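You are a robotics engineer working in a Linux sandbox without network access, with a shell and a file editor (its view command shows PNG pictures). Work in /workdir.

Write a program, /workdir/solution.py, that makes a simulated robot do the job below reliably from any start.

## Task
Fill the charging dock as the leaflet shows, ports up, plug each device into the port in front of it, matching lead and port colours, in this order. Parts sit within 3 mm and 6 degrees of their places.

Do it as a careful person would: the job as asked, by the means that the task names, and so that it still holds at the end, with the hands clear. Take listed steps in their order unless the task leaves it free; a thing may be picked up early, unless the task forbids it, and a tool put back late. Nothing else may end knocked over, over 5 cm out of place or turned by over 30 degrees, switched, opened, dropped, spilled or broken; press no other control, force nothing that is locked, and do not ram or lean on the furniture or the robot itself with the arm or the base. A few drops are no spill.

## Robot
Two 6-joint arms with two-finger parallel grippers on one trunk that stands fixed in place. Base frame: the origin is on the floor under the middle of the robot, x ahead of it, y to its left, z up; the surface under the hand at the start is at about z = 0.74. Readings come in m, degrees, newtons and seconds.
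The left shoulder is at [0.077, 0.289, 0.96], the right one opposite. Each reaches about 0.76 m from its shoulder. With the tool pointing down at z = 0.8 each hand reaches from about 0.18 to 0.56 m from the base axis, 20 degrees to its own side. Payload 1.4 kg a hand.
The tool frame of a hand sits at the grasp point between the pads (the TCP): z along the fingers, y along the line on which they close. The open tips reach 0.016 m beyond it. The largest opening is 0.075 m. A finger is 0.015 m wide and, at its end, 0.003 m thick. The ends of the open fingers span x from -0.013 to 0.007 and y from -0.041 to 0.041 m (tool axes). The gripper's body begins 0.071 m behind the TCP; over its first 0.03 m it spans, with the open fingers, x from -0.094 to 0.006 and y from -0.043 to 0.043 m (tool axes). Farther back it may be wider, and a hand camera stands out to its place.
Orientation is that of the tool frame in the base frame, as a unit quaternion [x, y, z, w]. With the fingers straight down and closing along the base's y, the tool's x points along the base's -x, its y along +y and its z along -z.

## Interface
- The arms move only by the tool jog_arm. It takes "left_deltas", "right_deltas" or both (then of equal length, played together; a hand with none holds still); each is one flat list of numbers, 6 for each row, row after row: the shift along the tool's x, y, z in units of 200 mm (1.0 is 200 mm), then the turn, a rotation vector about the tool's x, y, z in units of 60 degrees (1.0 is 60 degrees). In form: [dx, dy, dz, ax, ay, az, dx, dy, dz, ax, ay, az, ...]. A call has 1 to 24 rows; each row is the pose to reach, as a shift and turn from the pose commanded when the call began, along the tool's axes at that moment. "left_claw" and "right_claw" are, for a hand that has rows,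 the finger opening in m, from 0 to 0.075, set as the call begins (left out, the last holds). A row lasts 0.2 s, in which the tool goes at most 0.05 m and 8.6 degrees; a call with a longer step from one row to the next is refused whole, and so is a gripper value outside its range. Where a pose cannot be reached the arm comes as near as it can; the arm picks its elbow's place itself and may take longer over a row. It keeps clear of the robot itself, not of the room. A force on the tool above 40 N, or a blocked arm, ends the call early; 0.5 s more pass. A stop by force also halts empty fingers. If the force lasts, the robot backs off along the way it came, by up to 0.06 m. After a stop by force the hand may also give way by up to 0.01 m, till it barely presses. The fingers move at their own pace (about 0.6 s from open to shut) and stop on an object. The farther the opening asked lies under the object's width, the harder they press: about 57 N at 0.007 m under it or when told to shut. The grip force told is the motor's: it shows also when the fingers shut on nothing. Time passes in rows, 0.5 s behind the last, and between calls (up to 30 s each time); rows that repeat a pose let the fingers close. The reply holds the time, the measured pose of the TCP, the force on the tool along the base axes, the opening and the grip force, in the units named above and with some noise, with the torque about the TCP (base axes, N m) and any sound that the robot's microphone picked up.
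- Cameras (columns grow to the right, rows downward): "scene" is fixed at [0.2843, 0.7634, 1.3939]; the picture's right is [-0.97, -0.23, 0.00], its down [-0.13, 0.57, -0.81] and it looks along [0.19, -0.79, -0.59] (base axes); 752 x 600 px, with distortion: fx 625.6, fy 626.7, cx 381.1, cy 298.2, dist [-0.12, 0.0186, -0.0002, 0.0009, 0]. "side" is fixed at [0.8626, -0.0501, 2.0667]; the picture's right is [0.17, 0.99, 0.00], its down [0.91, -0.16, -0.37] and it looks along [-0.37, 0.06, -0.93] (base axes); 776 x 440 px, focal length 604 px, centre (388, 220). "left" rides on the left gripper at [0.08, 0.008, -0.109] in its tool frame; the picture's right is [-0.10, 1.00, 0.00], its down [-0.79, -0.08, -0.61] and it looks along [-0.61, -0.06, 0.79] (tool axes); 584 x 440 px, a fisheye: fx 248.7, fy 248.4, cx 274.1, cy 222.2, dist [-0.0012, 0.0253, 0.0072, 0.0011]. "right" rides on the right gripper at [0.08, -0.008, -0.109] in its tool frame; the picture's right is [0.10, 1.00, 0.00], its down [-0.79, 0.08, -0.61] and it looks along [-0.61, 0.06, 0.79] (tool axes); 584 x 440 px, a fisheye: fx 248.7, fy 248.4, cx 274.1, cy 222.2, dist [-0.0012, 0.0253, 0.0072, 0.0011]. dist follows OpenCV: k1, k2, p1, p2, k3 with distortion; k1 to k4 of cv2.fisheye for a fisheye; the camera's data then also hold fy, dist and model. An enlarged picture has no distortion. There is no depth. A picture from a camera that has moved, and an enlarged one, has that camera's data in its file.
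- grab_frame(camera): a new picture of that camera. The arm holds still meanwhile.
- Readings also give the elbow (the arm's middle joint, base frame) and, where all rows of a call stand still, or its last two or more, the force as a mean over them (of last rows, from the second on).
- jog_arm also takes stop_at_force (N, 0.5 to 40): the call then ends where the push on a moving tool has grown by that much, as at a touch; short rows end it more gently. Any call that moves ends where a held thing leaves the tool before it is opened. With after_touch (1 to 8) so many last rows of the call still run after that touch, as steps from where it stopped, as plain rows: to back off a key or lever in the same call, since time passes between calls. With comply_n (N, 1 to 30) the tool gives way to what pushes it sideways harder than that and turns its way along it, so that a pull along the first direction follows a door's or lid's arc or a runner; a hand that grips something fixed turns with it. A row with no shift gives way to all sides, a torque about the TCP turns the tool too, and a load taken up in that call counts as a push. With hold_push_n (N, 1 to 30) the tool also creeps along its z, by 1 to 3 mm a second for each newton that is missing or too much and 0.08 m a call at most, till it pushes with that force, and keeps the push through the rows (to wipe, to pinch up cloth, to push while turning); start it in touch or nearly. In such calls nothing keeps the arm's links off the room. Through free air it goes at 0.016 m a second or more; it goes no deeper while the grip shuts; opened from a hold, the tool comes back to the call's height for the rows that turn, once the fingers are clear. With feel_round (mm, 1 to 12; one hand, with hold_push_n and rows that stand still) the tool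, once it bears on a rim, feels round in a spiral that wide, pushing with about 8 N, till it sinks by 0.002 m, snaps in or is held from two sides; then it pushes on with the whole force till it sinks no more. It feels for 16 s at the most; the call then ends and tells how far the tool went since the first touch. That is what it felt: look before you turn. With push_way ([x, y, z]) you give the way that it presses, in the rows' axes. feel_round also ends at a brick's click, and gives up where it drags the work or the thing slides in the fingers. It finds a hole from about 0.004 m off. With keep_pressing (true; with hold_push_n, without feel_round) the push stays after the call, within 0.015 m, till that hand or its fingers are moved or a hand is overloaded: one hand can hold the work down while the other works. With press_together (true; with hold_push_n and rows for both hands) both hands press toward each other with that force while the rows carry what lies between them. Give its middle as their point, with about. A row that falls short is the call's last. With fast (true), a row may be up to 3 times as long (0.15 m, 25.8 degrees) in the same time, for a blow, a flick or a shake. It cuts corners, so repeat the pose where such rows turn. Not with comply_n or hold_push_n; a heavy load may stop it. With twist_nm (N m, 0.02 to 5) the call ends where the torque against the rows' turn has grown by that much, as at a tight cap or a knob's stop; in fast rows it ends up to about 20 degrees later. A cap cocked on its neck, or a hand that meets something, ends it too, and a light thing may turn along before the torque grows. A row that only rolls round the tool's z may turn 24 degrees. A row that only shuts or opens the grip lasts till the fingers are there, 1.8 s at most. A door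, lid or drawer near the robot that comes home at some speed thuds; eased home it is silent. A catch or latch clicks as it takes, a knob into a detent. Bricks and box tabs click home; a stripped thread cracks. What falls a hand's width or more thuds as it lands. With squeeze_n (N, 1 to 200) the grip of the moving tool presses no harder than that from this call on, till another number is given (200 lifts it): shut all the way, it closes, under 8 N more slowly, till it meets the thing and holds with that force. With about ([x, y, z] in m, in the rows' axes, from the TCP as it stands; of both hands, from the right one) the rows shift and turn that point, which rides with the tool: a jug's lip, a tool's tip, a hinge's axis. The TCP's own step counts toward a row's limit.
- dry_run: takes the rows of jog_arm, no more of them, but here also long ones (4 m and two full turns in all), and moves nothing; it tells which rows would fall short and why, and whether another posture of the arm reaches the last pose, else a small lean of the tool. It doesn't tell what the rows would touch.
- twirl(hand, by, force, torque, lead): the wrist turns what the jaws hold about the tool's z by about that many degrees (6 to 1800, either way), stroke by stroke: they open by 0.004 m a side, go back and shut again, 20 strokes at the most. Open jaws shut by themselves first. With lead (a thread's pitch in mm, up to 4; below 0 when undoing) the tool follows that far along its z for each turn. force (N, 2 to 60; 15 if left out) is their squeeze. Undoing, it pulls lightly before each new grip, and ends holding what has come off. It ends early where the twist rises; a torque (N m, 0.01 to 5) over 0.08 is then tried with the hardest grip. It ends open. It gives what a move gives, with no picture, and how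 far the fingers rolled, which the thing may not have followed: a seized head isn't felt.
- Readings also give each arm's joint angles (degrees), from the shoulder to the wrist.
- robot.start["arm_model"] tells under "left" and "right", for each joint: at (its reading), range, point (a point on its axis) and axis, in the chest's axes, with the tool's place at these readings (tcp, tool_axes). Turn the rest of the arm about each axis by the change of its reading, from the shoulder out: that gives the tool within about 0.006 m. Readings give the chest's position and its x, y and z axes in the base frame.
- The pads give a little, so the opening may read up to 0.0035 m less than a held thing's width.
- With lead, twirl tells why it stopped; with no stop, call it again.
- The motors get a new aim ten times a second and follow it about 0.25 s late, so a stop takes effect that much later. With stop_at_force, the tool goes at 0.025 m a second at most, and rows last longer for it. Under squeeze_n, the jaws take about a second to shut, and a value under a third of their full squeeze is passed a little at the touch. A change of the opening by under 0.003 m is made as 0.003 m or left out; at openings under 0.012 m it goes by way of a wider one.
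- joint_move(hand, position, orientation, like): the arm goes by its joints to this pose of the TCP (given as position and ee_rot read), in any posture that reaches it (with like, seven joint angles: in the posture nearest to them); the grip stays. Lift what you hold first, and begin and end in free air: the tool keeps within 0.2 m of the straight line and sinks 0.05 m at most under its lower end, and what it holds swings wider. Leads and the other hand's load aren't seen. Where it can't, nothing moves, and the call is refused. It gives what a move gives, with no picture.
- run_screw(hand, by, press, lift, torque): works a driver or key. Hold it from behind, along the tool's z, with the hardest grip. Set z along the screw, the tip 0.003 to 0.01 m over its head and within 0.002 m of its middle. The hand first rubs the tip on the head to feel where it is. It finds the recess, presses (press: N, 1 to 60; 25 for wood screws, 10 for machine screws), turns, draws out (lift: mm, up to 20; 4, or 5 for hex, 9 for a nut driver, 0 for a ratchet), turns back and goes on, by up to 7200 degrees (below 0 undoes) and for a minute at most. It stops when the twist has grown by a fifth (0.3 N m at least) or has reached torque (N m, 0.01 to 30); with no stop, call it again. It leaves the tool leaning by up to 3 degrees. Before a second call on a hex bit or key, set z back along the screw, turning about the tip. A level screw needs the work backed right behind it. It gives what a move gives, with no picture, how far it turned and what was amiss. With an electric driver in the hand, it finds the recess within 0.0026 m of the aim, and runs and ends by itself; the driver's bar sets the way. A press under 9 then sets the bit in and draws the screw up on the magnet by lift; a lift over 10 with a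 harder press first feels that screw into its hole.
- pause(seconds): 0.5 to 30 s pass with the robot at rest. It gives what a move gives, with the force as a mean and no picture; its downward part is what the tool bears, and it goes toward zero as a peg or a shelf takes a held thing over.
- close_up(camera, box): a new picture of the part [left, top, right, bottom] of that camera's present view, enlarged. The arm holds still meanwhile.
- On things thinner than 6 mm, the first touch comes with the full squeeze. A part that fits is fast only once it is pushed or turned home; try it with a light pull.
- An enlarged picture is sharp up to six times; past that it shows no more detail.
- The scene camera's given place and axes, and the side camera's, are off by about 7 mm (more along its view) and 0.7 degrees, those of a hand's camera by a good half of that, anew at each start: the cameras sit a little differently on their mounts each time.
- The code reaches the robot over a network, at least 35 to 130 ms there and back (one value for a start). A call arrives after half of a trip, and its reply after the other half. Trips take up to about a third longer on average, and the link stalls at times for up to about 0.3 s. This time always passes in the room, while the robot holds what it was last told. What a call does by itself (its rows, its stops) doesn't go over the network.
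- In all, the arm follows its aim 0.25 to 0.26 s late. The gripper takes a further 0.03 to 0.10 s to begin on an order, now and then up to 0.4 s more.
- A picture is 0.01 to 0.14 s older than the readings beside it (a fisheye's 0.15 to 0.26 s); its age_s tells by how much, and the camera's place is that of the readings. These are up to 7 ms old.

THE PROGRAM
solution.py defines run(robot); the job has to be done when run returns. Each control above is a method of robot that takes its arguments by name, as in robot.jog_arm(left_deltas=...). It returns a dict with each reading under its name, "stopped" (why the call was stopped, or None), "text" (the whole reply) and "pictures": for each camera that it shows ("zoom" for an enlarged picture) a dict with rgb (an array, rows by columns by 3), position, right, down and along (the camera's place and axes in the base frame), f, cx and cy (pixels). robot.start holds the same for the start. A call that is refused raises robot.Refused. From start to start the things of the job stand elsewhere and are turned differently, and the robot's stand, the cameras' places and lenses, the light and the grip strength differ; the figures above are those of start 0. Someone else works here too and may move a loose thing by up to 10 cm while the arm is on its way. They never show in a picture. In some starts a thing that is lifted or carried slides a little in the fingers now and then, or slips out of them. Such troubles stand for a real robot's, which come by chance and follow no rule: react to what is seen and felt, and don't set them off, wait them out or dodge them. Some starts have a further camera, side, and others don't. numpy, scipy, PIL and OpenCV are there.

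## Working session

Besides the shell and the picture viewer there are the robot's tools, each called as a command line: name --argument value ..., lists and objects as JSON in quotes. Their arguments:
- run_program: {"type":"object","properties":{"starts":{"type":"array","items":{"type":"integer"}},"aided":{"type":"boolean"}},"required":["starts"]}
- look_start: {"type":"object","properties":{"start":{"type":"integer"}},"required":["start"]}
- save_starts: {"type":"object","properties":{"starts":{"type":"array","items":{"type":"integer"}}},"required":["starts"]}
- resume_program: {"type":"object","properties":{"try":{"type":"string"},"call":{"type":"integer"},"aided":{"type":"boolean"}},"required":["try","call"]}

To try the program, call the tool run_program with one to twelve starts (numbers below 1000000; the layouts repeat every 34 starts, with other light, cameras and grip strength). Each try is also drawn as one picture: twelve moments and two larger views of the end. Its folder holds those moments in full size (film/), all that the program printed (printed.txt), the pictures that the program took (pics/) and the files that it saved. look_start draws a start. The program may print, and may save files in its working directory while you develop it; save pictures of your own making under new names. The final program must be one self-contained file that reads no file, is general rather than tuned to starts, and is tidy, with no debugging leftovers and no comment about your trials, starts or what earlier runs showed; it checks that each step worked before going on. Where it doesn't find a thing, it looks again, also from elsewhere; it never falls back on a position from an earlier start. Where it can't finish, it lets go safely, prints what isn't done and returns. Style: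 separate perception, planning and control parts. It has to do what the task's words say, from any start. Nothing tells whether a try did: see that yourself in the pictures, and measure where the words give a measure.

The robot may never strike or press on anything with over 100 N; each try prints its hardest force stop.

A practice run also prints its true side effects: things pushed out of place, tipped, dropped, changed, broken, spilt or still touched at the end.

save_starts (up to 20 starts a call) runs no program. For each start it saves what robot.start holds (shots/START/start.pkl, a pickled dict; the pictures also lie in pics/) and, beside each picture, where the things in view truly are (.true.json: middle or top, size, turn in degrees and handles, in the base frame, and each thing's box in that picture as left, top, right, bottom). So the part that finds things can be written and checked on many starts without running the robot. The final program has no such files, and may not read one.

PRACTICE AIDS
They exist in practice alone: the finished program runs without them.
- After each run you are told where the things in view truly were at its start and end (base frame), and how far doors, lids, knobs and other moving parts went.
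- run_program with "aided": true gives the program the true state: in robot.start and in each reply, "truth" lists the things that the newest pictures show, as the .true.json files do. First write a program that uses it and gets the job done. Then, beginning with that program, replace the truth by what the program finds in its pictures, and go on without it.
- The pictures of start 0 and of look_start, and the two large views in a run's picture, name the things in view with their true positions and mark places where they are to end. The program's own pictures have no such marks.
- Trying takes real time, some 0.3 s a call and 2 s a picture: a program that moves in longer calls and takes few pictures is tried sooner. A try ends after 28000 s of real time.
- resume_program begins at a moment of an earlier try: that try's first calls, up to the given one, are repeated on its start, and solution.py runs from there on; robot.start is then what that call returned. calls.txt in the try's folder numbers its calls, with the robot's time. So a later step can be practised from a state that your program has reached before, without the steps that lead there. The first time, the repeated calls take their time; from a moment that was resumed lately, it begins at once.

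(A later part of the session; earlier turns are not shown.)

```bash
cd /workdir && cat src/54_plan.py src/56_grip.py src/58_places.py src/70_arm.py
```

```text
# ======================================================================
# Planning: keeping clear
# ======================================================================

NO_LOAD = np.zeros((0, 3))


def hand_spheres(opening):
    """Centres and radii of spheres that cover the hand, with more to spare away from the fingertips."""
    groups = []
    for z in (15.5, 11, 6, 0, -6, -12, -19, -27, -35, -44, -53, -62, -71):
        points = np.vstack(finger_section(z, opening, 3 + int((16 - z) / 12)))
        groups.append((points / MM, np.clip((10 - z) / 12, 0, 5)))
    groups += [(lattice((-80, -56, -32, -8), (-36, -12, 12, 36), [-86]), 22), (lattice([-44], [0], (-120, -150, -185)), 40),
               (lattice(range(0, 80, 13), (-5, 5), [-118]), 10), (lattice([87], (-9, 9), [-118]), 19)]
    return (np.vstack([points for points, _ in groups]) * MM,
            np.concatenate([np.full(len(points), radius) for points, radius in groups]) * MM)


class Planner:
    """Tests poses of one arm against the things around it and finds ways between them."""

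    MARGIN = 16 * MM
    EFFORT = np.array([1.0, 0.8, 0.6, 0.5, 0.5, 0.35])

    def __init__(self, chain, calibration):
        self.chain, self.calibration = chain, calibration
        self.random = np.random.default_rng(0)

    def slack(self, tools):
        return self.chain.slack(self.calibration.reading_for(tools))

    def clearance(self, tools, solids, opening, load=NO_LOAD):
        """How far the arm and its load stay from the table and the solids, for a stack of poses."""
        hand, radii = hand_spheres(opening)
        joints, axes, _ = self.chain.links(self.chain.solve(tools)[0])
        forearm = joints[:, 2:3] + np.linspace(0.4, 1, 4)[:, None] * (joints[:, 3:4] - joints[:, 2:3])
        motor = (tools @ self.chain.crossing)[:, None, :3] + 0.06 * self.chain.side * axes[:, 4:5]
        centres = np.concatenate([apply(tools, np.vstack([hand, load])), forearm, motor], 1)
        radii = np.broadcast_to(np.r_[radii, np.zeros(len(load)), np.full(5, 0.047)], centres.shape[:2])
        room = centres[..., 2] - TABLE_Z - radii
        for solid in solids:
            low, high = solid.corners.min(0), solid.corners.max(0)
            near = np.maximum(low - centres, centres - high).max(-1) < radii + 2 * self.MARGIN
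            room[near] = np.minimum(room[near], solid.distance(centres[near]) - radii[near])
        return np.minimum(room.min(1), 2 * self.MARGIN)

    def sweep(self, start, goal, step, degrees):
        """Tool poses on the straight way between two sets of joint angles, without the first."""
        coarse = self.chain.forward(np.linspace(start, goal, 13))
        distance, angle = apart(coarse[:-1], coarse[1:])
        count = int(12 * max(distance.max() / step, angle.max() / degrees)) + 1
        return self.chain.forward(np.linspace(start, goal, count + 1)[1:])

    def route(self, start, goal, solids, opening, load=NO_LOAD):
        """Joint angles of the corners of a free way between two tool poses."""
        ends = np.array([start, goal])
        tight = self.clearance(ends, solids, opening, load)
        end_angles, end_slack = self.chain.solve(ends)[0], self.slack(ends).min()

        def free(a, b):
            tools = self.sweep(a, b, 12 * MM, 4.0)
            reach = [distance + 0.002 * angle for distance, angle in (apart(end, tools) for end in ends)]
            needed = np.minimum(self.MARGIN, np.min(tight[:, None] + 0.15 * np.array(reach), 0)) - 1.5 * MM
            return (self.slack(tools).min() > min(1.0, end_slack - 0.5)
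                    and np.all(self.clearance(tools, solids, opening, load) > needed))

        if free(*end_angles):
            return end_angles
        for scatter in (0.6, 1.0, 1.5, 1.5):
            nodes = np.vstack([end_angles, self.stopovers(ends, scatter, solids, opening, load)])
            cost = np.linalg.norm((nodes[:, None] - nodes) * self.EFFORT, axis=-1) + 8.0
            cost[0, 1] = cost[1, 0] = 0
            known = set()
            for _ in range(120):
                lengths, before = dijkstra(cost, indices=1, return_predecessors=True)
                if np.isinf(lengths[0]):
                    break
                path = [0]
                while path[-1] != 1:
                    path.append(before[path[-1]])
                for a, b in zip(path, path[1:]):
                    if (a, b) not in known and not free(nodes[a], nodes[b]):
                        cost[a, b] = cost[b, a] = 0
                        break
                    known.add((a, b))
                else:
                    return nodes[path]
        raise Setback("no free way for the arm")

    def stopovers(self, ends, scatter, solids, opening, load):
        """Free postures above both ends of a way and around its middle."""
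        lifts = lattice((0, -0.03, -0.07), [0], (0.025, 0.05, 0.09, 0.14))
        above = np.concatenate([shifted(end, lifts) for end in ends])
        a, b = self.chain.solve(ends)[0]
        angles = a + self.random.random((260, 1)) * (b - a)
        angles += scatter * (self.random.normal(size=(260, 6)) * (8, 12, 14, 18, 10, 18) + (0, -10, 0, -8, 0, 0))
        tools = np.concatenate([above, self.chain.forward(np.clip(angles, *self.chain.limits.T))])
        tools = tools[self.slack(tools) > 3]
        return self.chain.solve(tools[self.clearance(tools, solids, opening, load) > self.MARGIN][:70])[0]

    def viewpoints(self, target, distances, solids, opening, elevation):
        """Free tool poses from which the camera looks down on a point, ahead of the fingers."""
        count = 2500
        draw = lambda low, high: self.random.uniform(low, high, count)
        bearing = np.degrees(np.arctan2(*(target - self.chain.root)[1::-1]))
        rotations = turn(Z, bearing) @ turn(X, draw(-30, 30)) @ hand_rotation(draw(-85, 85) - 0.4 * bearing, draw(-20, 55))
        sights = dot(rotations, (turn(-Y, draw(-2, 22)) @ Z)[:, None])
        eyes = target - sights * draw(*distances)[:, None]
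        tools = pose(eyes - rotations @ self.calibration.mount[:3, 3], rotations)
        tools = tools[(self.slack(tools) > 7) & (-sights[:, 2] > np.sin(np.radians(elevation)))][:400]
        return tools[self.clearance(tools, solids, opening) > self.MARGIN] if len(tools) else tools


# ======================================================================
# Planning: grips and the way of a part to its goal
# ======================================================================

PAD = np.array([0, 0, 8 * MM])
FINGERTIP = np.array([(-5, 0, 15.5), (6, 0, 15.5)]) * MM
HALF_TURNS = pose(rotation=turn(Z, np.array([0.0, 180.0])))
STAND_OFF = 35 * MM
GRIP_PLAYS, RELEASE_PLAY = (16 * MM, 7 * MM), 7 * MM


@dataclass
class Grip:
    """The tool's pose in a part's frame, and the part's width between the pads."""
    tool: np.ndarray
    width: float
    fee: float = 0.0

    def opening(self, play):
        return min(self.width + play, WIDE_OPEN)


def grips_of(shape):
    """Grips on a part's upper end. The steeply tilted ones also take it when it lies on the table."""
    grips = []
    for yaw, tilt in itertools.product((0, 90, 180, 270), (-45, -25, -12, 0, 10, 20, 30, 40, 53)):
        rotation, forward = hand_rotation(yaw, tilt), turn(Z, yaw) @ X * np.sign(tilt)
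        point = (shape.size[2] - min(14 * MM, 0.35 * shape.size[2])) * Z - rotation @ PAD
        if abs(tilt) > 42:
            beyond = np.max((point + FINGERTIP @ rotation.T) @ forward) - np.abs(forward) @ shape.size / 2 + 1.2 * MM
            point = point - max(beyond, 0) * forward
        edgewise = yaw % 180 == 90
        fee = 1.5 * edgewise + 0.5 * (tilt < 0) + abs(tilt - 15) / 80
        grips.append(Grip(pose(point, rotation), shape.size[1 - edgewise], fee))
    return grips


def way_out(frames, tools):
    """The direction in which open fingers leave a part: backward if it stands, upward if it lies."""
    closing = tools[..., :3, 1]
    return np.where(frames[..., 2, 2:3] > 0.8, -tools[..., :3, 2], unit(Z - closing * closing[..., 2:]))


class Itinerary:
    """The cheapest chain of grips and stopovers by which the arms bring a part to a goal."""

    MOVE_FEE = 4.0

    def __init__(self, part, goals, stopovers, planners, obstacles):
        self.part, self.planners, self.obstacles = part, planners, obstacles
        self.places = goals + stopovers
        self.ways = list(itertools.product(range(len(planners)), grips_of(part.shape)))
        self.fees = np.array([place.fee for place in self.places])
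        self.efforts = np.array([self.efforts_at(self.places, hand, grip, RELEASE_PLAY).min(1) for hand, grip in self.ways]).T
        self.to_go = np.where(np.arange(len(self.places)) < len(goals), self.fees, np.inf)
        for _ in range(3):
            self.to_go = np.minimum(self.to_go, self.fees + np.min(self.efforts + self.onward(), 1))

    def onward(self):
        """What is left to pay once the part is held, for each hand and grip."""
        return self.MOVE_FEE + np.min(self.efforts + self.to_go[:, None], 0)

    def efforts_at(self, places, hand, grip, play):
        """How awkward a grip is at each place, either way round; infinite where it can't be done."""
        planner = self.planners[hand]
        frames = np.array([place.frame for place in places])[:, None] @ HALF_TURNS
        rises = np.array([place.depth + 25 * MM for place in places])[:, None, None] * Z
        tools = frames @ grip.tool
        poses = np.array([tools, shifted(tools, rises), shifted(tools, STAND_OFF * way_out(frames, tools))])
        slack = planner.slack(poses).min(0)
        efforts, reached = np.full(slack.shape, np.inf), slack > 3
        if reached.any():
            room = planner.clearance(poses[:, reached].reshape(-1, 4, 4), self.obstacles, grip.opening(play))
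            room = np.maximum(room.reshape(3, -1).min(0), 0) / MM
            eyes = (tools[reached] @ planner.calibration.mount)[:, :3, 3]
            hidden = ~in_sight(eyes, (frames[..., :3, 3] + rises - 22 * MM * Z)[reached], self.obstacles, 0.0)
            efforts[reached] = np.where(room > 0.3, grip.fee + 8 / slack[reached] + 2 / (1 + room) + hidden, np.inf)
        return efforts

    def best_grip(self):
        """The cost of the whole way from where the part is, and the hand, grip and play to begin it with."""
        here, best = [Place(self.part.frame, self.part.depth)], (np.inf, None, None, None)
        for ((hand, grip), onward), play in itertools.product(zip(self.ways, self.onward()), GRIP_PLAYS):
            if onward < best[0]:
                costs = onward + self.efforts_at(here, hand, grip, play)[0] + 12 * MM / play
                if costs.min() < best[0]:
                    best = costs.min(), hand, Grip(HALF_TURNS[costs.argmin()] @ grip.tool, grip.width), play
        return best

    def best_place(self, hand, grip, shunned=()):
        """The cost of the rest of the way with the part held in some grip, the next place, and its pose there."""
        costs = self.efforts_at(self.places, hand, grip, RELEASE_PLAY) + np.minimum(self.to_go, 100 + self.fees)[:, None]
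        costs[[place in shunned for place in self.places]] = np.inf
        index, half_turn = np.unravel_index(costs.argmin(), costs.shape)
        return costs.min(), self.places[index], self.places[index].frame @ HALF_TURNS[half_turn]


def standing_places(scene, part):
    """Places on the table where a device can wait for another grip."""
    spots = scene.free_spots(part, part.shape.size[0] / 2 + 14 * MM)
    spots = spots[(spots[:, 0] > 0.25) & (spots[:, 0] < 0.56) & (np.abs(spots[:, 1]) < 0.42)]
    spots = spots[np.argsort(np.linalg.norm(spots[:, :2] - (0.34, 0), axis=1))[:90:2]]
    return [Place(flat_pose(*spot, yaw), fee=1.0) for spot in spots for yaw in (0, 45, 90, 135)]


# ======================================================================
# Control: one arm
# ======================================================================

ROW_UNITS = np.r_[[0.2] * 3, [np.radians(60)] * 3]


class Arm:
    """Moves one arm to true poses and takes pictures with its camera."""

    def __init__(self, robot, name, chain):
        self.robot, self.name, self.chain = robot, name, chain
        self.lens = View(robot.start["pictures"][name])
        self.calibration = Calibration(chain, inverse(chain.tool) @ self.lens.told)
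        self.planner = Planner(chain, self.calibration)
        self.table = self.lens.table
        self.take(robot.start)
        self.command = self.reading
        self.load = NO_LOAD

    def take(self, reply):
        rotation = Rotation.from_quat(reply[f"{self.name}_ee_rot"]).as_matrix()
        self.reading = pose(reply[f"{self.name}_position"], rotation)
        self.opening = float(np.clip(reply[f"{self.name}_width"], 0, WIDE_OPEN))
        self.force = np.array(reply[f"{self.name}_ft_force"])

    @property
    def tool(self):
        """Where the tool truly is."""
        return self.calibration.true_tool(self.reading)

    @property
    def aim(self):
        """Where the tool would be if nothing held it back."""
        return self.calibration.true_tool(self.command)

    def solids(self):
        """The arm as it stands, for telling what it hides."""
        joints = self.calibration.bent(self.calibration.posture(self.reading))[0]
        bones = [joints[0], *joints[1:4], (self.tool @ self.chain.crossing)[:3]]
        rods = [Solid.rod(start, end, 0.1) for start, end in zip(bones, bones[1:])]
        return rods + [solid.placed(self.tool) for solid in [*gripper_solids(self.opening), *WRIST_SOLIDS]]

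    def play(self, tools, rest=1, claw=None, **options):
        """Runs through true poses, one a row. Tells whether it got to the end; a hard knock is a setback."""
        readings = self.calibration.reading_for(np.concatenate([tools] + [tools[-1:]] * rest))
        if claw is not None:
            options[f"{self.name}_claw"] = float(np.clip(claw, 0, WIDE_OPEN))
        for rows in np.array_split(readings, -(-len(readings) // 24)):
            deltas = (gap(self.command, rows) / ROW_UNITS).ravel().tolist()
            try:
                reply = self.robot.jog_arm(**{f"{self.name}_deltas": deltas}, **options)
            except self.robot.Refused as refusal:
                raise Setback(f"the {self.name} arm refused a move: {refusal}") from None
            self.take(reply)
            self.command = rows[-1]
            if reply["stopped"] or "out of reach" in reply["text"]:
                self.command = self.reading
                if reply["stopped"] and "as much as was asked" in reply["stopped"]:
                    return False
                raise Setback(f"the {self.name} arm was stopped: {reply['stopped'] or 'out of reach'}")
        return True

    def slide(self, tool, step=12 * MM, **options):
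        """Goes straight to a pose."""
        return self.play(line(self.aim, tool, step), **options)

    def travel(self, tool, solids, pace=1.0):
        """Goes to a pose by a free way."""
        corners = self.planner.route(self.aim, tool, solids, self.opening, self.load)
        legs = [self.planner.sweep(a, b, pace * 42 * MM, pace * 7.5) for a, b in zip(corners, corners[1:])]
        self.play(np.concatenate([np.concatenate([leg, leg[-1:]]) for leg in legs]))
        distance, angle = apart(self.command, self.reading)
        if distance > 4 * MM or angle > 0.8:
            self.command = self.reading
            self.slide(tool)

    def settle(self, tool, tolerance=0.6 * MM, swing=1.5 * MM):
        """Shakes the joints' friction off around a pose close by, till the readings agree with it."""
        shakes = np.array([1, -0.8, 0.6, -0.4, 0.2, 0])[:, None] * swing * np.ones(3)
        for _ in range(3):
            self.play(np.concatenate([line(self.aim, tool), shifted(tool, shakes)]), rest=0)
            if apart(self.command, self.reading)[0] < tolerance:
                return
            self.command = nudged(self.command, 0.7 * gap(self.command, self.reading))

    def set_fingers(self, opening, **options):
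        self.play(self.aim[None], rest=3, claw=opening, **options)

    def posed(self, picture):
        view = View(picture, self.table)
        self.reading = view.told @ inverse(self.calibration.nominal_mount)
        view.frame = self.tool @ self.calibration.mount
        view.blockers = [solid.placed(self.tool) for solid in gripper_solids(self.opening)]
        return view

    def glance(self):
        """A wide picture."""
        return self.posed(self.robot.grab_frame(camera=self.name)["pictures"][self.name])

    def look(self, points, margin=6):
        """A close picture of some points, as far as the camera covers them."""
        self.lens.frame = self.tool @ self.calibration.mount
        box = self.lens.box_around(points, margin)
        return self.posed(self.robot.close_up(camera=self.name, box=box)["pictures"]["zoom"])

    def lens_at(self, tool):
        """The wide camera as it would be at a pose, for telling what it would see."""
        self.lens.frame = tool @ self.calibration.mount
        self.lens.blockers = [solid.placed(tool) for solid in gripper_solids(self.opening)]
        return self.lens
```

```bash
cd /workdir && cat src/72_eyes.py src/80_hands.py src/90_job.py
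```

```text
# ======================================================================
# Control: looking
# ======================================================================

KINDRED = {"grey": "white"}
DOCK_PATTERN = lattice((-0.06, 0.05), (-0.11, 0.11), [0])


class FixedCamera:
    """A camera of the room."""

    def __init__(self, robot, name, arms):
        self.robot, self.name, self.arms = robot, name, arms
        self.lens = View(robot.start["pictures"][name])
        self.error = np.eye(4)

    def posed(self, picture):
        view = View(picture, self.lens.table)
        view.frame = self.error @ view.told
        view.blockers = self.ready().blockers
        return view

    def ready(self):
        """The camera as it is now, for telling what it would see."""
        self.lens.frame = self.error @ self.lens.told
        self.lens.blockers = [solid for arm in self.arms for solid in arm.solids()]
        return self.lens

    def glance(self):
        return self.posed(self.robot.grab_frame(camera=self.name)["pictures"][self.name])

    def look(self, points, margin=6):
        box = self.ready().box_around(points, margin)
        return self.posed(self.robot.close_up(camera=self.name, box=box)["pictures"]["zoom"])

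    def register(self, dock):
        """Corrects the camera's pose by the dock."""
        view = self.look(apply(dock, DOCK_PATTERN), 25)
        model = DOCK_EDGES.placed(inverse(view.frame) @ dock)
        seen = search_dock(view)[1]
        start = view.frame if seen is None else seen @ inverse(dock) @ view.frame
        fit = fit_pose([view], lambda *_: model, view.frame, spreads([8, 8, 12], 1.0), (7 * MM, *FINE_REACHES), start)
        print("register", self.name, fit.support, gap(view.frame, fit.frame) * U)
        if fit.support > 0.35:
            self.error = view.frame @ inverse(fit.frame) @ self.error


class Eyes:
    """Brings cameras to bear on things, and keeps them calibrated."""

    def __init__(self, robot, arms, scene):
        self.arms, self.scene = arms, scene
        self.fixed = [FixedCamera(robot, name, arms) for name in ("scene", "side") if name in robot.start["pictures"]]

    def park(self, arm):
        rest = pose((0.24, arm.chain.side * 0.52, 0.99), hand_rotation(arm.chain.side * 30, 10))
        if apart(arm.tool, rest)[0] > 0.04:
            arm.travel(rest, self.scene.obstacles())

    def call(self, arm):
        """Clears the table for one arm."""
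        for other in self.arms:
            if other is not arm:
                self.park(other)

    def dock_in(self, view):
        """The dock's fit in a view, without any guess."""
        score, frame = search_dock(view)
        if score < 0.9:
            return Fit(frame, np.zeros((6, 6)), 0.0, 0)
        return fit_pose([view], lambda *_: DOCK_EDGES, frame, spreads([15, 15, 1], [0.3, 0.3, 4]), (6 * MM, *FINE_REACHES[:3]))

    def find_dock(self):
        def views():
            yield from (camera.glance() for camera in self.fixed)
            for arm, y in itertools.product(self.arms[::-1], (-0.1, 0.1, -0.3)):
                yield from (arm.glance() for _ in self.tour(arm, np.array([0.48, y, TABLE_Z]), (0.3, 0.42), 50, 1))

        for view in views():
            fit = self.dock_in(view)
            if fit.support > 0.5:
                self.scene.set_dock(flat_pose(*fit.frame[:2, 3], TABLE_Z + DOCK_SIZE[2], yaw_of(fit.frame)))
                return
        raise Setback("the dock is nowhere to be seen")

    def tour(self, arm, target, distances, elevation, count, subject=()):
        """Brings a hand's camera to look at a point, time after time, from sides that differ as much as they can."""
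        obstacles = self.scene.obstacles()
        tools = arm.planner.viewpoints(target, distances, obstacles, arm.opening, elevation)
        eyes = (tools @ arm.calibration.mount)[:, :3, 3]
        clear = in_sight(target, eyes, self.scene.solids(*subject), -MM)
        if not clear.any():
            return
        self.call(arm)
        tools, sights = tools[clear], unit(eyes[clear] - target)
        angles = arm.chain.solve(tools)[0] * Planner.EFFORT
        effort = lambda: np.linalg.norm(angles - arm.chain.solve(arm.tool)[0] * Planner.EFFORT, axis=-1)
        traits = np.c_[sights, angles / 120]
        chosen = [np.argmin(effort() / 400 - sights[:, 2])]
        while len(chosen) < min(count, len(tools)):
            chosen.append(np.linalg.norm(traits[:, None] - traits[chosen], axis=-1).min(1).argmax())
        while chosen:
            arm.travel(tools[chosen.pop(0)], obstacles)
            yield
            chosen.sort(key=effort().__getitem__)

    def seat_camera(self, arm):
        """Measures how the camera sits on the hand, by the fingers."""
        for opening in (0.02, WIDE_OPEN):
            arm.set_fingers(opening)
            view = arm.look(apply(arm.tool, lattice([0.007], np.array([-1, 1]) * (opening / 2 + 0.012), (0.02, -0.035))))
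            view.frame, view.blockers = np.eye(4), []
            fit = fit_pose([view], lambda *_: finger_edges(arm.opening), inverse(arm.calibration.mount),
                           spreads(5, 0.6), (8 * MM, 6 * MM, *FINE_REACHES))
            if fit.support > 0.6:
                carry = adjoint(inverse(fit.frame))
                arm.calibration.add_seat(inverse(fit.frame), carry.T @ fit.information @ carry)

    def sight_dock(self, arm):
        """Learns where the hand truly is from one picture of the dock."""
        dock = self.scene.dock
        view = arm.look(apply(dock, DOCK_PATTERN), 15)
        starts = (search_dock(view, rise * MM)[1] for rise in (0, 10, -10, 20, -20))
        for start in itertools.chain([dock], starts):
            fit = fit_pose([view], lambda *_: DOCK_EDGES, dock, spreads(30, 8), (6 * MM, *FINE_REACHES), start)
            if fit.support > 0.62:
                print("sight", round(fit.support, 2), gap(dock, fit.frame) * U)
                arm.calibration.add_sighting(arm.reading, dock @ inverse(fit.frame) @ view.frame, dock, fit.information)
                return
        print("sight failed")

    def calibrate(self, arm):
        self.seat_camera(arm)
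        target = self.scene.dock[:3, 3] + 0.02 * Z + 0.04 * arm.chain.side * Y
        for count in (8, 4, 4):
            for _ in self.tour(arm, target, (0.22, 0.34), 30, count):
                self.sight_dock(arm)
            if len(arm.calibration.sightings) >= 6:
                return
        raise Setback(f"the {arm.name} hand's camera does not make out the dock")

    def overview(self):
        """Wide pictures of the whole table from above."""
        views = []
        for arm in sorted(self.arms, key=lambda arm: abs(arm.tool[1, 3])):
            for x, y in ((0.36, 0.0), (0.52, 0.1), (0.52, 0.35), (0.33, 0.35)):
                target = np.array([x, y * arm.chain.side, TABLE_Z + 0.04])
                views += [arm.glance() for _ in self.tour(arm, target, (0.28, 0.42), 48, 1, self.scene.parts)]
        self.park(arm)
        return views + [camera.glance() for camera in self.fixed]

    def evidence(self, views, part):
        others = [other for other in self.scene.parts if other is not part and other.frame is not None]
        tint = part.shape.body.tint
        alike = [other.solid for other in others if KINDRED.get(other.shape.body.tint, other.shape.body.tint) == KINDRED.get(tint, tint)]
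        veils = ("grey", "black") if part is self.scene.rack else ()
        return [Evidence(view, tint, self.scene.solids(part), alike, veils) for view in views]

    def find_rack(self, views):
        """Finds the rack, the end of it that holds the phone, and what stands in its slots."""
        scene = self.scene
        contents = [scene.devices[0], *scene.dividers]
        found = search(RACK, self.evidence(views, scene.rack), (*TABLE_AREA[0], TABLE_Z + 6 * MM),
                       (*TABLE_AREA[1], TABLE_Z + RACK.size[2]), STANDING)
        if not found or found[0][0] < 0.15:
            return
        frames = found[0][1] @ HALF_TURNS
        frame = frames[agreement(DEVICES[0], frames @ RACK_SLOTS[0], self.evidence(views, contents[0]), 4 * MM).argmax()]
        members = [(RACK, np.eye(4))] + [(part.shape, slot) for part, slot in zip(contents, RACK_SLOTS)]

        def model(view, frame):
            solids = [shape.solid(frame @ seat) for shape, seat in members]
            return Edges.join([shape_edges(shape, view, frame @ seat, solids[:k] + solids[k + 1:] + scene.solids()).placed(seat)
                               for k, (shape, seat) in enumerate(members)])

        fit = fit_pose(views, model, frame, spreads([8, 8, 0.1], [0.01, 0.01, 3]), (9 * MM, 6 * MM, 4 * MM, 3 * MM))
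        print("rack", round(found[0][0], 2), round(fit.support, 2), fit.frame[:3, 3] * 1000, yaw_of(fit.frame))
        scene.set_rack(fit.frame)
        for part, place in zip(contents, scene.rack_slots):
            part.frame, part.place = place.frame, place

    def survey(self):
        scene = self.scene
        views = self.overview()
        if scene.rack.frame is None:
            self.find_rack(views)
        for part in scene.devices[::-1]:
            if part.frame is None:
                found = search(part.shape, self.evidence(views, part), (*TABLE_AREA[0], TABLE_Z + 6 * MM),
                               (*TABLE_AREA[1], TABLE_Z + part.shape.size[2]), STANDING)
                print(part.shape.name, [round(f[0], 2) for f in found], found[0][1][:3, 3] * 1000, yaw_of(found[0][1]))
                if found and found[0][0] > 0.2:
                    part.frame = found[0][1]
        for view in views[::-1]:
            scene.note_bare(view)

    def measure(self, arm, part, shift_mm=6.0):
        """Takes a close look at a part that isn't held and updates its pose; it is a setback if it isn't there."""
        others = self.scene.solids(part)
        view = arm.look(apply(part.frame, part.shape.skin()), 12)
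        fit = fit_resting([view], part.shape, part.frame, others, shift_mm)
        share = colour_share([view], part.shape, fit.frame, others)
        print("  measure", part.shape.name, round(fit.support, 2), fit.count, round(share, 2), gap(part.frame, fit.frame) * U)
        NOTES.append(("fit", view.call, part.shape.name, fit.frame))
        if fit.support < 0.4 or share < 0.4:
            part.frame = part.place = None
            raise Setback(f"the {part.shape.name} is not where it was")
        part.frame = fit.frame

    def gauge(self, hold, place=None):
        """Measures how a part sits in the hand. Near a place, gives the error of the hand's pose against its host."""
        arm, shape = hold.arm, hold.part.shape
        guess = arm.tool @ inverse(hold.grip.tool)
        points = apply(guess, shape.skin())
        views, error = [arm.look(points, 22)], np.eye(4)
        others = self.scene.solids()
        if place is not None and place.depth:
            host = self.scene.dock if place.host is None else place.host.frame
            around = [*self.scene.solids(place.host), shape.solid(guess)]
            edges = lambda view: DOCK_EDGES if place.host is None else shape_edges(place.host.shape, view, host)
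            seen_from = views[0].frame
            anchor(views[0], edges(views[0]), host, around)
            error = views[0].frame @ inverse(seen_from)
            views[0].blockers = [solid.placed(error) for solid in views[0].blockers]
            low = points[shape.skin()[:, 2] < 0.5 * shape.size[2]]
            for camera in self.fixed:
                if camera.ready().sees(low, others).mean() > 0.5:
                    view = camera.look(points, 20)
                    if anchor(view, edges(view), host, around):
                        views.append(view)
        tool = error @ arm.tool
        fit = fit_part(views, shape, error @ guess, tool @ pose(PAD), spreads([2.5, 0.4, 2.5], [0.8, 4, 0.8]), others)
        share = colour_share(views[:1], shape, fit.frame, others)
        print("  gauge", shape.name, len(views), round(fit.support, 2), fit.count, round(share, 2), gap(error @ guess, fit.frame) * U)
        for view in views: NOTES.append(("fit", view.call, shape.name, fit.frame))
        if fit.support < 0.35 or share < 0.35:
            raise Setback(f"the {shape.name} is not in the hand as it should be")
        hold.grip = Grip(inverse(fit.frame) @ tool, hold.grip.width)
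        arm.load = apply(inverse(hold.grip.tool), shape.skin())
        return error


# ======================================================================
# Control: picking up and putting in
# ======================================================================

@dataclass
class Hold:
    arm: Arm
    part: Part
    grip: Grip


class Hands:
    """Moves one part at a time, and checks each step by sight and by the arm's readings."""

    def __init__(self, scene, eyes):
        self.scene, self.eyes, self.hold = scene, eyes, None
        self.random = np.random.default_rng(0)

    def pick(self, arm, part, grip, play):
        self.eyes.call(arm)
        above = lambda height: shifted(part.frame @ grip.tool, height * way_out(part.frame, part.frame @ grip.tool))
        arm.travel(above(STAND_OFF), self.scene.obstacles())
        arm.set_fingers(grip.opening(play))
        planned = part.frame
        self.eyes.measure(arm, part)
        if apart(planned, part.frame)[0] > 8 * MM or apart(planned, part.frame)[1] > 8:
            raise Setback(f"the {part.shape.name} needs another grip")
        arm.settle(above(24 * MM))
        self.eyes.measure(arm, part, 3.0)
        arm.slide(above(0), 4 * MM)
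        arm.settle(above(0), swing=0.6 * MM)
        arm.set_fingers(0.0)
        print("  gripped", arm.opening * 1000, grip.width * 1000, arm.force)
        if abs(arm.opening - grip.width + 1.5 * MM) > 3 * MM:
            self.release(arm, grip.opening(play), part.frame)
            raise Setback(f"the fingers missed the {part.shape.name}")
        self.hold = Hold(arm, part, Grip(inverse(part.frame) @ arm.tool, grip.width))
        rise, part.frame, part.place = part.depth + 25 * MM, None, None
        arm.slide(shifted(arm.aim, rise * Z), 5 * MM)
        self.eyes.gauge(self.hold)

    def release(self, arm, opening, frame):
        """Opens the fingers and backs them off a part."""
        arm.set_fingers(opening)
        arm.load, self.hold = NO_LOAD, None
        arm.slide(shifted(arm.aim, STAND_OFF * way_out(frame, arm.aim)), 7 * MM)

    def align(self, place, frame, height, tolerance):
        """Holds the part a little above the mouth of its place. Gives the tool pose at which it would be home."""
        hold, arm = self.hold, self.hold.arm
        lift = (place.depth + height) * Z
        for _ in range(5):
            home = inverse(self.eyes.gauge(hold, place)) @ frame @ hold.grip.tool
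            miss = gap(shifted(home, lift) @ inverse(hold.grip.tool), arm.tool @ inverse(hold.grip.tool))
            print("  align", miss * U)
            arm.settle(shifted(home, lift), tolerance)
            if np.all(np.abs(miss) < spreads([1.5, 1.5, 2], 1.0)):
                break
        return home

    def sink(self, home, start, end):
        """Lowers the held part between two heights above home, circling a little. Gives the height that it got to."""
        arm = self.hold.arm
        heights = np.linspace(start, end, max(4, int((start - end) / (1.2 * MM))))
        circling = turn(Z, 100.0 * np.arange(len(heights))) @ X * 0.5 * MM
        circling[-1] = 0
        arm.play(shifted(home, heights[:, None] * Z + circling))
        print("  sink", start * 1000, end * 1000, (arm.tool - home)[:3, 3] * 1000, arm.force)
        return (arm.tool - home)[2, 3]

    def put(self, place, frame):
        hold, arm = self.hold, self.hold.arm
        obstacles = self.scene.obstacles(hold.part)
        heights = place.depth + np.array([20, 35, 50, 65]) * MM
        above = shifted(frame @ hold.grip.tool, heights[:, None] * Z)
        room = arm.planner.clearance(above, obstacles, arm.opening, arm.load)
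        room = np.where(arm.planner.slack(above) > 2, np.minimum(room, Planner.MARGIN), -1)
        arm.travel(above[room.argmax()], obstacles, pace=0.7)
        arm.slide(shifted(frame @ hold.grip.tool, (place.depth + 10 * MM) * Z))
        for attempt in range(6):
            home = self.align(place, frame, 4 * MM, 0.4 * MM)
            home = shifted(home, min(attempt, 3) * 0.3 * MM * self.random.normal(size=3) * (1, 1, 0))
            if not place.depth or self.sink(home, place.depth + 3 * MM, place.depth - 7 * MM) < place.depth - 3.5 * MM:
                if self.sink(home, (arm.aim - home)[2, 3], -3 * MM) < 2.5 * MM:
                    break
            arm.slide(shifted(home, (place.depth + 4 * MM) * Z), 4 * MM)
        else:
            raise Setback(f"the {hold.part.shape.name} does not go in")
        arm.slide(shifted(arm.aim, 0.7 * (arm.tool - arm.aim)[2, 3] * Z))
        hold.part.frame, hold.part.place = frame, place
        self.release(arm, hold.grip.opening(RELEASE_PLAY), frame)
        self.eyes.measure(arm, hold.part, 2.0)


# ======================================================================
# The job
# ======================================================================

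class Job:
    def __init__(self, robot):
        self.arms = [Arm(robot, name, chain) for name, chain in chains_of(robot.start).items()]
        self.scene = Scene()
        self.eyes = Eyes(robot, self.arms, self.scene)
        self.hands = Hands(self.scene, self.eyes)

    def prepare(self):
        for arm in self.arms:
            self.eyes.park(arm)
        self.eyes.find_dock()
        for camera in self.eyes.fixed:
            camera.register(self.scene.dock)
        for arm in self.arms:
            self.eyes.calibrate(arm)
        self.eyes.survey()

    def itineraries(self, part, goals):
        """Ways to the goals: first the direct ones, then with stopovers."""
        scene, planners = self.scene, [arm.planner for arm in self.arms]
        yield Itinerary(part, goals, [], planners, scene.solids(part))
        if part.shape is DIVIDER:
            stopovers = [place for place in scene.empty(scene.slots + scene.rack_slots[1:]) if place not in goals]
        else:
            stopovers = standing_places(scene, part)
        yield Itinerary(part, goals, stopovers, planners, scene.solids(part))

    def cheapest(self, part, goals, choose, good_enough):
        for itinerary in self.itineraries(part, goals):
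            choice = choose(itinerary)
            if choice[0] < good_enough:
                break
        if np.isinf(choice[0]):
            raise Setback(f"no way for the {part.shape.name}")
        return choice

    def deliver(self, part, goals):
        for _ in range(6):
            try:
                if self.hands.hold is None:
                    cost, hand, grip, play = self.cheapest(part, goals, Itinerary.best_grip, 11)
                    print("PICK", part.shape.name, round(cost, 1), self.arms[hand].name, Rotation.from_matrix((part.frame @ grip.tool)[:3, :3] @ DOWN).as_euler("ZYX", True), play)
                    self.hands.pick(self.arms[hand], part, grip, play)
                hold = self.hands.hold
                cost, place, frame = self.cheapest(part, goals, lambda it: it.best_place(self.arms.index(hold.arm), hold.grip), 6)
                print("PUT", round(cost, 1), place in goals, frame[:3, 3] * 1000)
                self.hands.put(place, frame)
                if place in goals:
                    return
            except Setback as setback:
                print("SETBACK", setback)
                if part.frame is None and self.hands.hold is None:
                    raise
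        raise Setback("gave up")

    def do(self):
        scene = self.scene
        self.prepare()
        for slot, divider in zip(scene.slots[::-1], scene.dividers[::-1]):
            self.deliver(divider, [slot])
        for pocket, device in zip(scene.pockets[::-1], scene.devices[::-1]):
            self.deliver(device, [pocket])
        for arm in self.arms:
            self.eyes.park(arm)


def run(robot):
    Job(robot).do()
```

```bash
cd /workdir && cat exp/log.py rp.py fits.py an16.py build.py tr.py; ls exp runs/010_start12 | head -40
```

```text
import pickle as _pk, builtins as _b, io as _io, traceback as _tb, time as _tm
class _Rec:
    def __init__(s, robot):
        s._r=robot; s.start=robot.start; s.Refused=robot.Refused; s.log=[('start',{},s._strip(robot.start))]
    def _strip(s,r):
        d={k:v for k,v in r.items() if k!='pictures'}
        d['pictures']={k:{a:b for a,b in v.items() if a!='rgb'} for k,v in r.get('pictures',{}).items()}
        return d
    def __getattr__(s,name):
        if name.startswith('_'): raise AttributeError(name)
        f=getattr(s._r,name)
        def call(**kw):
            try: r=f(**kw)
            except s.Refused as e:
                s.log.append((name,kw,{'refused':str(e)})); raise
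            s.log.append((name,kw,s._strip(r))); return r
        return call
_run=run
_out=_io.StringIO()
_rec=None
def print(*a,**k):
    _b.print(f'[{len(_rec.log)-1 if _rec else 0}]',*a,**k,file=_out)
NOTES=[]
_VIEWS={}
_vinit=View.__init__
def _vi(self,picture,table=None):
    _vinit(self,picture,table); self.call=len(_rec.log)-1
    if self.call:
        for k,v in _VIEWS.items():
            if not isinstance(v,tuple) and k<self.call-60: _VIEWS[k]=_vpack(v)
        _VIEWS[self.call]=self
def _vpack(v): return (v.frame,v.table,[(s.corners,s.normals,s.offsets) for s in v.blockers])
View.__init__=_vi
U=np.r_[[1000]*3,[57.3]*3]
def run(robot):
    global _rec
    np.set_printoptions(linewidth=200,suppress=True,precision=2)
    _rec=_Rec(robot); t0=_tm.time()
    try: _run(_rec)
    except Exception:
        _tb.print_exc(file=_out)
    finally:
        print('real',int(_tm.time()-t0),'cpu',int(_tm.process_time()))
        _pk.dump((_rec.log,NOTES,{k:v if isinstance(v,tuple) else _vpack(v) for k,v in _VIEWS.items()}),open('log.pkl','wb'))
        open('out.txt','w').write(_out.getvalue())
        _b.print(_out.getvalue()[-250:])
import pickle,glob,json,numpy as np,cv2
from PIL import Image
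import lib
np.set_printoptions(linewidth=200,suppress=True,precision=2)
U=np.r_[[1000]*3,[57.3]*3]; lib.U=U
class Run:
    def __init__(s,d):
        s.d=d=d if '/' in d else glob.glob(f'runs/{d}')[0]
        s.log,s.notes,s.views=pickle.load(open(f'{d}/log.pkl','rb'))
        fs=sorted((f for f in glob.glob(f'{d}/pics/*.png') if not f.split('/')[-1].startswith('000_')),key=lambda f:int(f.split('/')[-1].split('_')[0]))
        ks=[k for k,l in enumerate(s.log) if k and l[2].get('pictures')]
        s.files=dict(zip(ks[::-1],fs[::-1])); s.seed=int(d.split('start')[-1].split('_')[0])
    def rgb(s,i): return np.array(Image.open(s.files[i]).convert('RGB'))
    def view(s,i):
        p=dict(list(s.log[i][2]['pictures'].values())[0]); p['rgb']=s.rgb(i)
        f,t,b=s.views[i]; v=lib.View(p,t); v.frame=f; v.blockers=[lib.Solid(*x) for x in b]; v.call=i; return v
    def tagged(s,*t): return [n for n in s.notes if n[:len(t)]==t]
def draw(v,pts,col=(0,255,0),im=None,r=0,k=1):
    if im is None: im=cv2.resize(v.rgb,None,fx=k,fy=k,interpolation=cv2.INTER_CUBIC) if k!=1 else v.rgb.copy()
    for u in (v.project(pts)+.5)*k-.5:
        if abs(u).max()<5000: cv2.circle(im,tuple(int(round(x*8)) for x in u),int(r*8)+6,col,-1,cv2.LINE_AA,3)
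    return im
def label(im,t): cv2.putText(im,str(t),(4,22),0,.7,(255,255,0),2); return im
def tile(ims,out,cols=3,w=None):
    if w: ims=[cv2.resize(i,(w,int(i.shape[0]*w/i.shape[1])),interpolation=cv2.INTER_AREA) for i in ims]
    h=max(i.shape[0] for i in ims); w=max(i.shape[1] for i in ims)
    W=np.zeros((h*((len(ims)+cols-1)//cols),w*cols,3),np.uint8)
    for k,i in enumerate(ims): W[k//cols*h:k//cols*h+i.shape[0],k%cols*w:k%cols*w+i.shape[1]]=i
    Image.fromarray(W).save(out)
def true_scene(seed,dock,off):
    from tr import truth
    from lib import Scene,flat_pose,inverse,RACK_SLOTS,resting,LYING,turn,Y
    S=Scene(); S.dock=dock; T=truth(seed)
    def fr(t): return flat_pose(t['centre'][0]+off[0],t['centre'][1]+off[1],t['foot_top_z'][0],t['yaw']+90)
    for p,n in zip(S.devices,('small phone','big battery pack','slim battery pack','pocket speaker')):
        if n in T: p.frame=fr(T[n])
    S.rack.frame=S.devices[0].frame@inverse(RACK_SLOTS[0])
    for p,F in zip(S.dividers,RACK_SLOTS[1:]): p.frame=S.rack.frame@F
    for p in S.wide_plugs+S.narrow_plugs:
        t=T.get(p.shape.name)
        if t: p.frame=resting(p.shape,LYING[1],np.array(t['centre'])+(*off,0),t['yaw']-90)@lib.pose((0,0,p.shape.body.centre[2]-p.shape.size[2]/2))
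    return S
OFF={3:(.004,-.0046),5:(-.0038,.009),10:(0,-.013),13:(.009,-.002),14:(-.003,.0045),26:(.013,-.0087)}
import sys
from rp import *
from lib import *
SH={s.name:s for s in (DIVIDER,RACK,*DEVICES,*WIDE_PLUGS,*NARROW_PLUGS)}
def show(r,calls,cols=3,w=520,out='pics/a.png',crop=False):
    ims=[]
    for c in calls:
        v=r.view(c); im=v.rgb.copy(); P=None
        for n in r.notes:
            if n[0]=='fit' and n[1]==c:
                P=apply(n[3],shape_edges(SH[n[2]],v,n[3]).points); draw(v,P,im=im)
        for n in r.tagged('dock'): draw(v,apply(n[1],DOCK_EDGES.points),(255,0,255),im=im)
        ims.append(label(im,c))
    tile(ims,out,cols,w)
if __name__=='__main__':
    r=Run(sys.argv[1]); show(r,[int(x) for x in sys.argv[4:]],int(sys.argv[2]),int(sys.argv[3]))
from rp import *
from lib import *
import fits
r=Run('010_start12'); S=Scene()
S.set_dock(flat_pose(0,0,0,0)); v=r.view(2); 
print([ (k,l[0],l[1].get('camera')) for k,l in enumerate(r.log) if 98<k<104])
f=Eyes.dock_in(None,r.view(3)); S.set_dock(flat_pose(*f.frame[:2,3],.776,yaw_of(f.frame))); print(S.dock[:3,3])
S.set_rack(flat_pose(.49582,.18334,.74,27.26))
for p,pl in zip([S.devices[0]]+S.dividers,S.rack_slots): p.frame=pl.frame; p.place=pl
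d=S.dividers[4]; ims=[]
for c in (71,74,78):
    v=r.view(c); anchor(v,S.landmarks(d.place,v),S.solids(S.rack),4)
    f=fit_part([v],DIVIDER,d.frame,d.frame,spreads([.8,.8,.3],[2,.3,1]),S.solids(d),FINE_REACHES[1:]); print(c,f.support,gap(d.frame,f.frame)*U)
    im=draw(v,apply(f.frame,shape_edges(DIVIDER,v,f.frame,S.solids(d)).points)); e=S.landmarks(d.place,v); ims.append(draw(v,e.points[v.sees(e.points,S.solids(S.rack))],(255,0,255),im))
d.frame=None
G=[n[3] for n in r.notes if n[1]==100][0]; V=[r.view(c) for c in (100,101,102) if c in r.files]
for v in V: m=anchor(v,S.landmarks(S.slots[0],v),S.solids()+[DIVIDER.solid(G)],2)
for VV in (V[:1],V):
    f=fit_part(VV,DIVIDER,G,G@pose((0,0,.046)),spreads([3,.4,3],[.8,4,.8]),S.solids(),(10*MM,7*MM)+FINE_REACHES); print(f.support,gap(G,f.frame)*U,gap(S.slots[1].frame,f.frame)*U)
for v in V: im=draw(v,apply(f.frame,shape_edges(DIVIDER,v,f.frame).points)); ims.append(draw(v,apply(S.dock,DOCK_EDGES.points),(255,0,255),im))
tile(ims,'pics/a.png',3,520)
import glob,sys
src=''.join(open(f).read() for f in sorted(glob.glob('/workdir/src/*.py')))
open('/workdir/lib.py','w').write(src.rstrip('\n')+'\n')
extra=''.join('\n\n'+open(f).read() for f in sys.argv[1:])
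open('/workdir/solution.py','w').write(src.rstrip('\n')+'\n'+extra)
import json,glob,pickle,numpy as np
def truth(s):
    T={}
    for f in sorted(glob.glob(f'shots/{s}/pics/*.true.json')):
        for t in json.load(open(f))['things']:
            k=t['name']
            if k=='dock divider': k+=str(t['centre'])
            T.setdefault(k,t)
    return T
def start(s): return pickle.load(open(f'shots/{s}/start.pkl','rb'))
exp:
e1.py
e2.py
e2m.py
e3.py
e3m.py
e4.py
log.py

runs/010_start12:
calls.txt
film
film.png
log.pkl
out.txt
pics
printed.txt
solution.py
```

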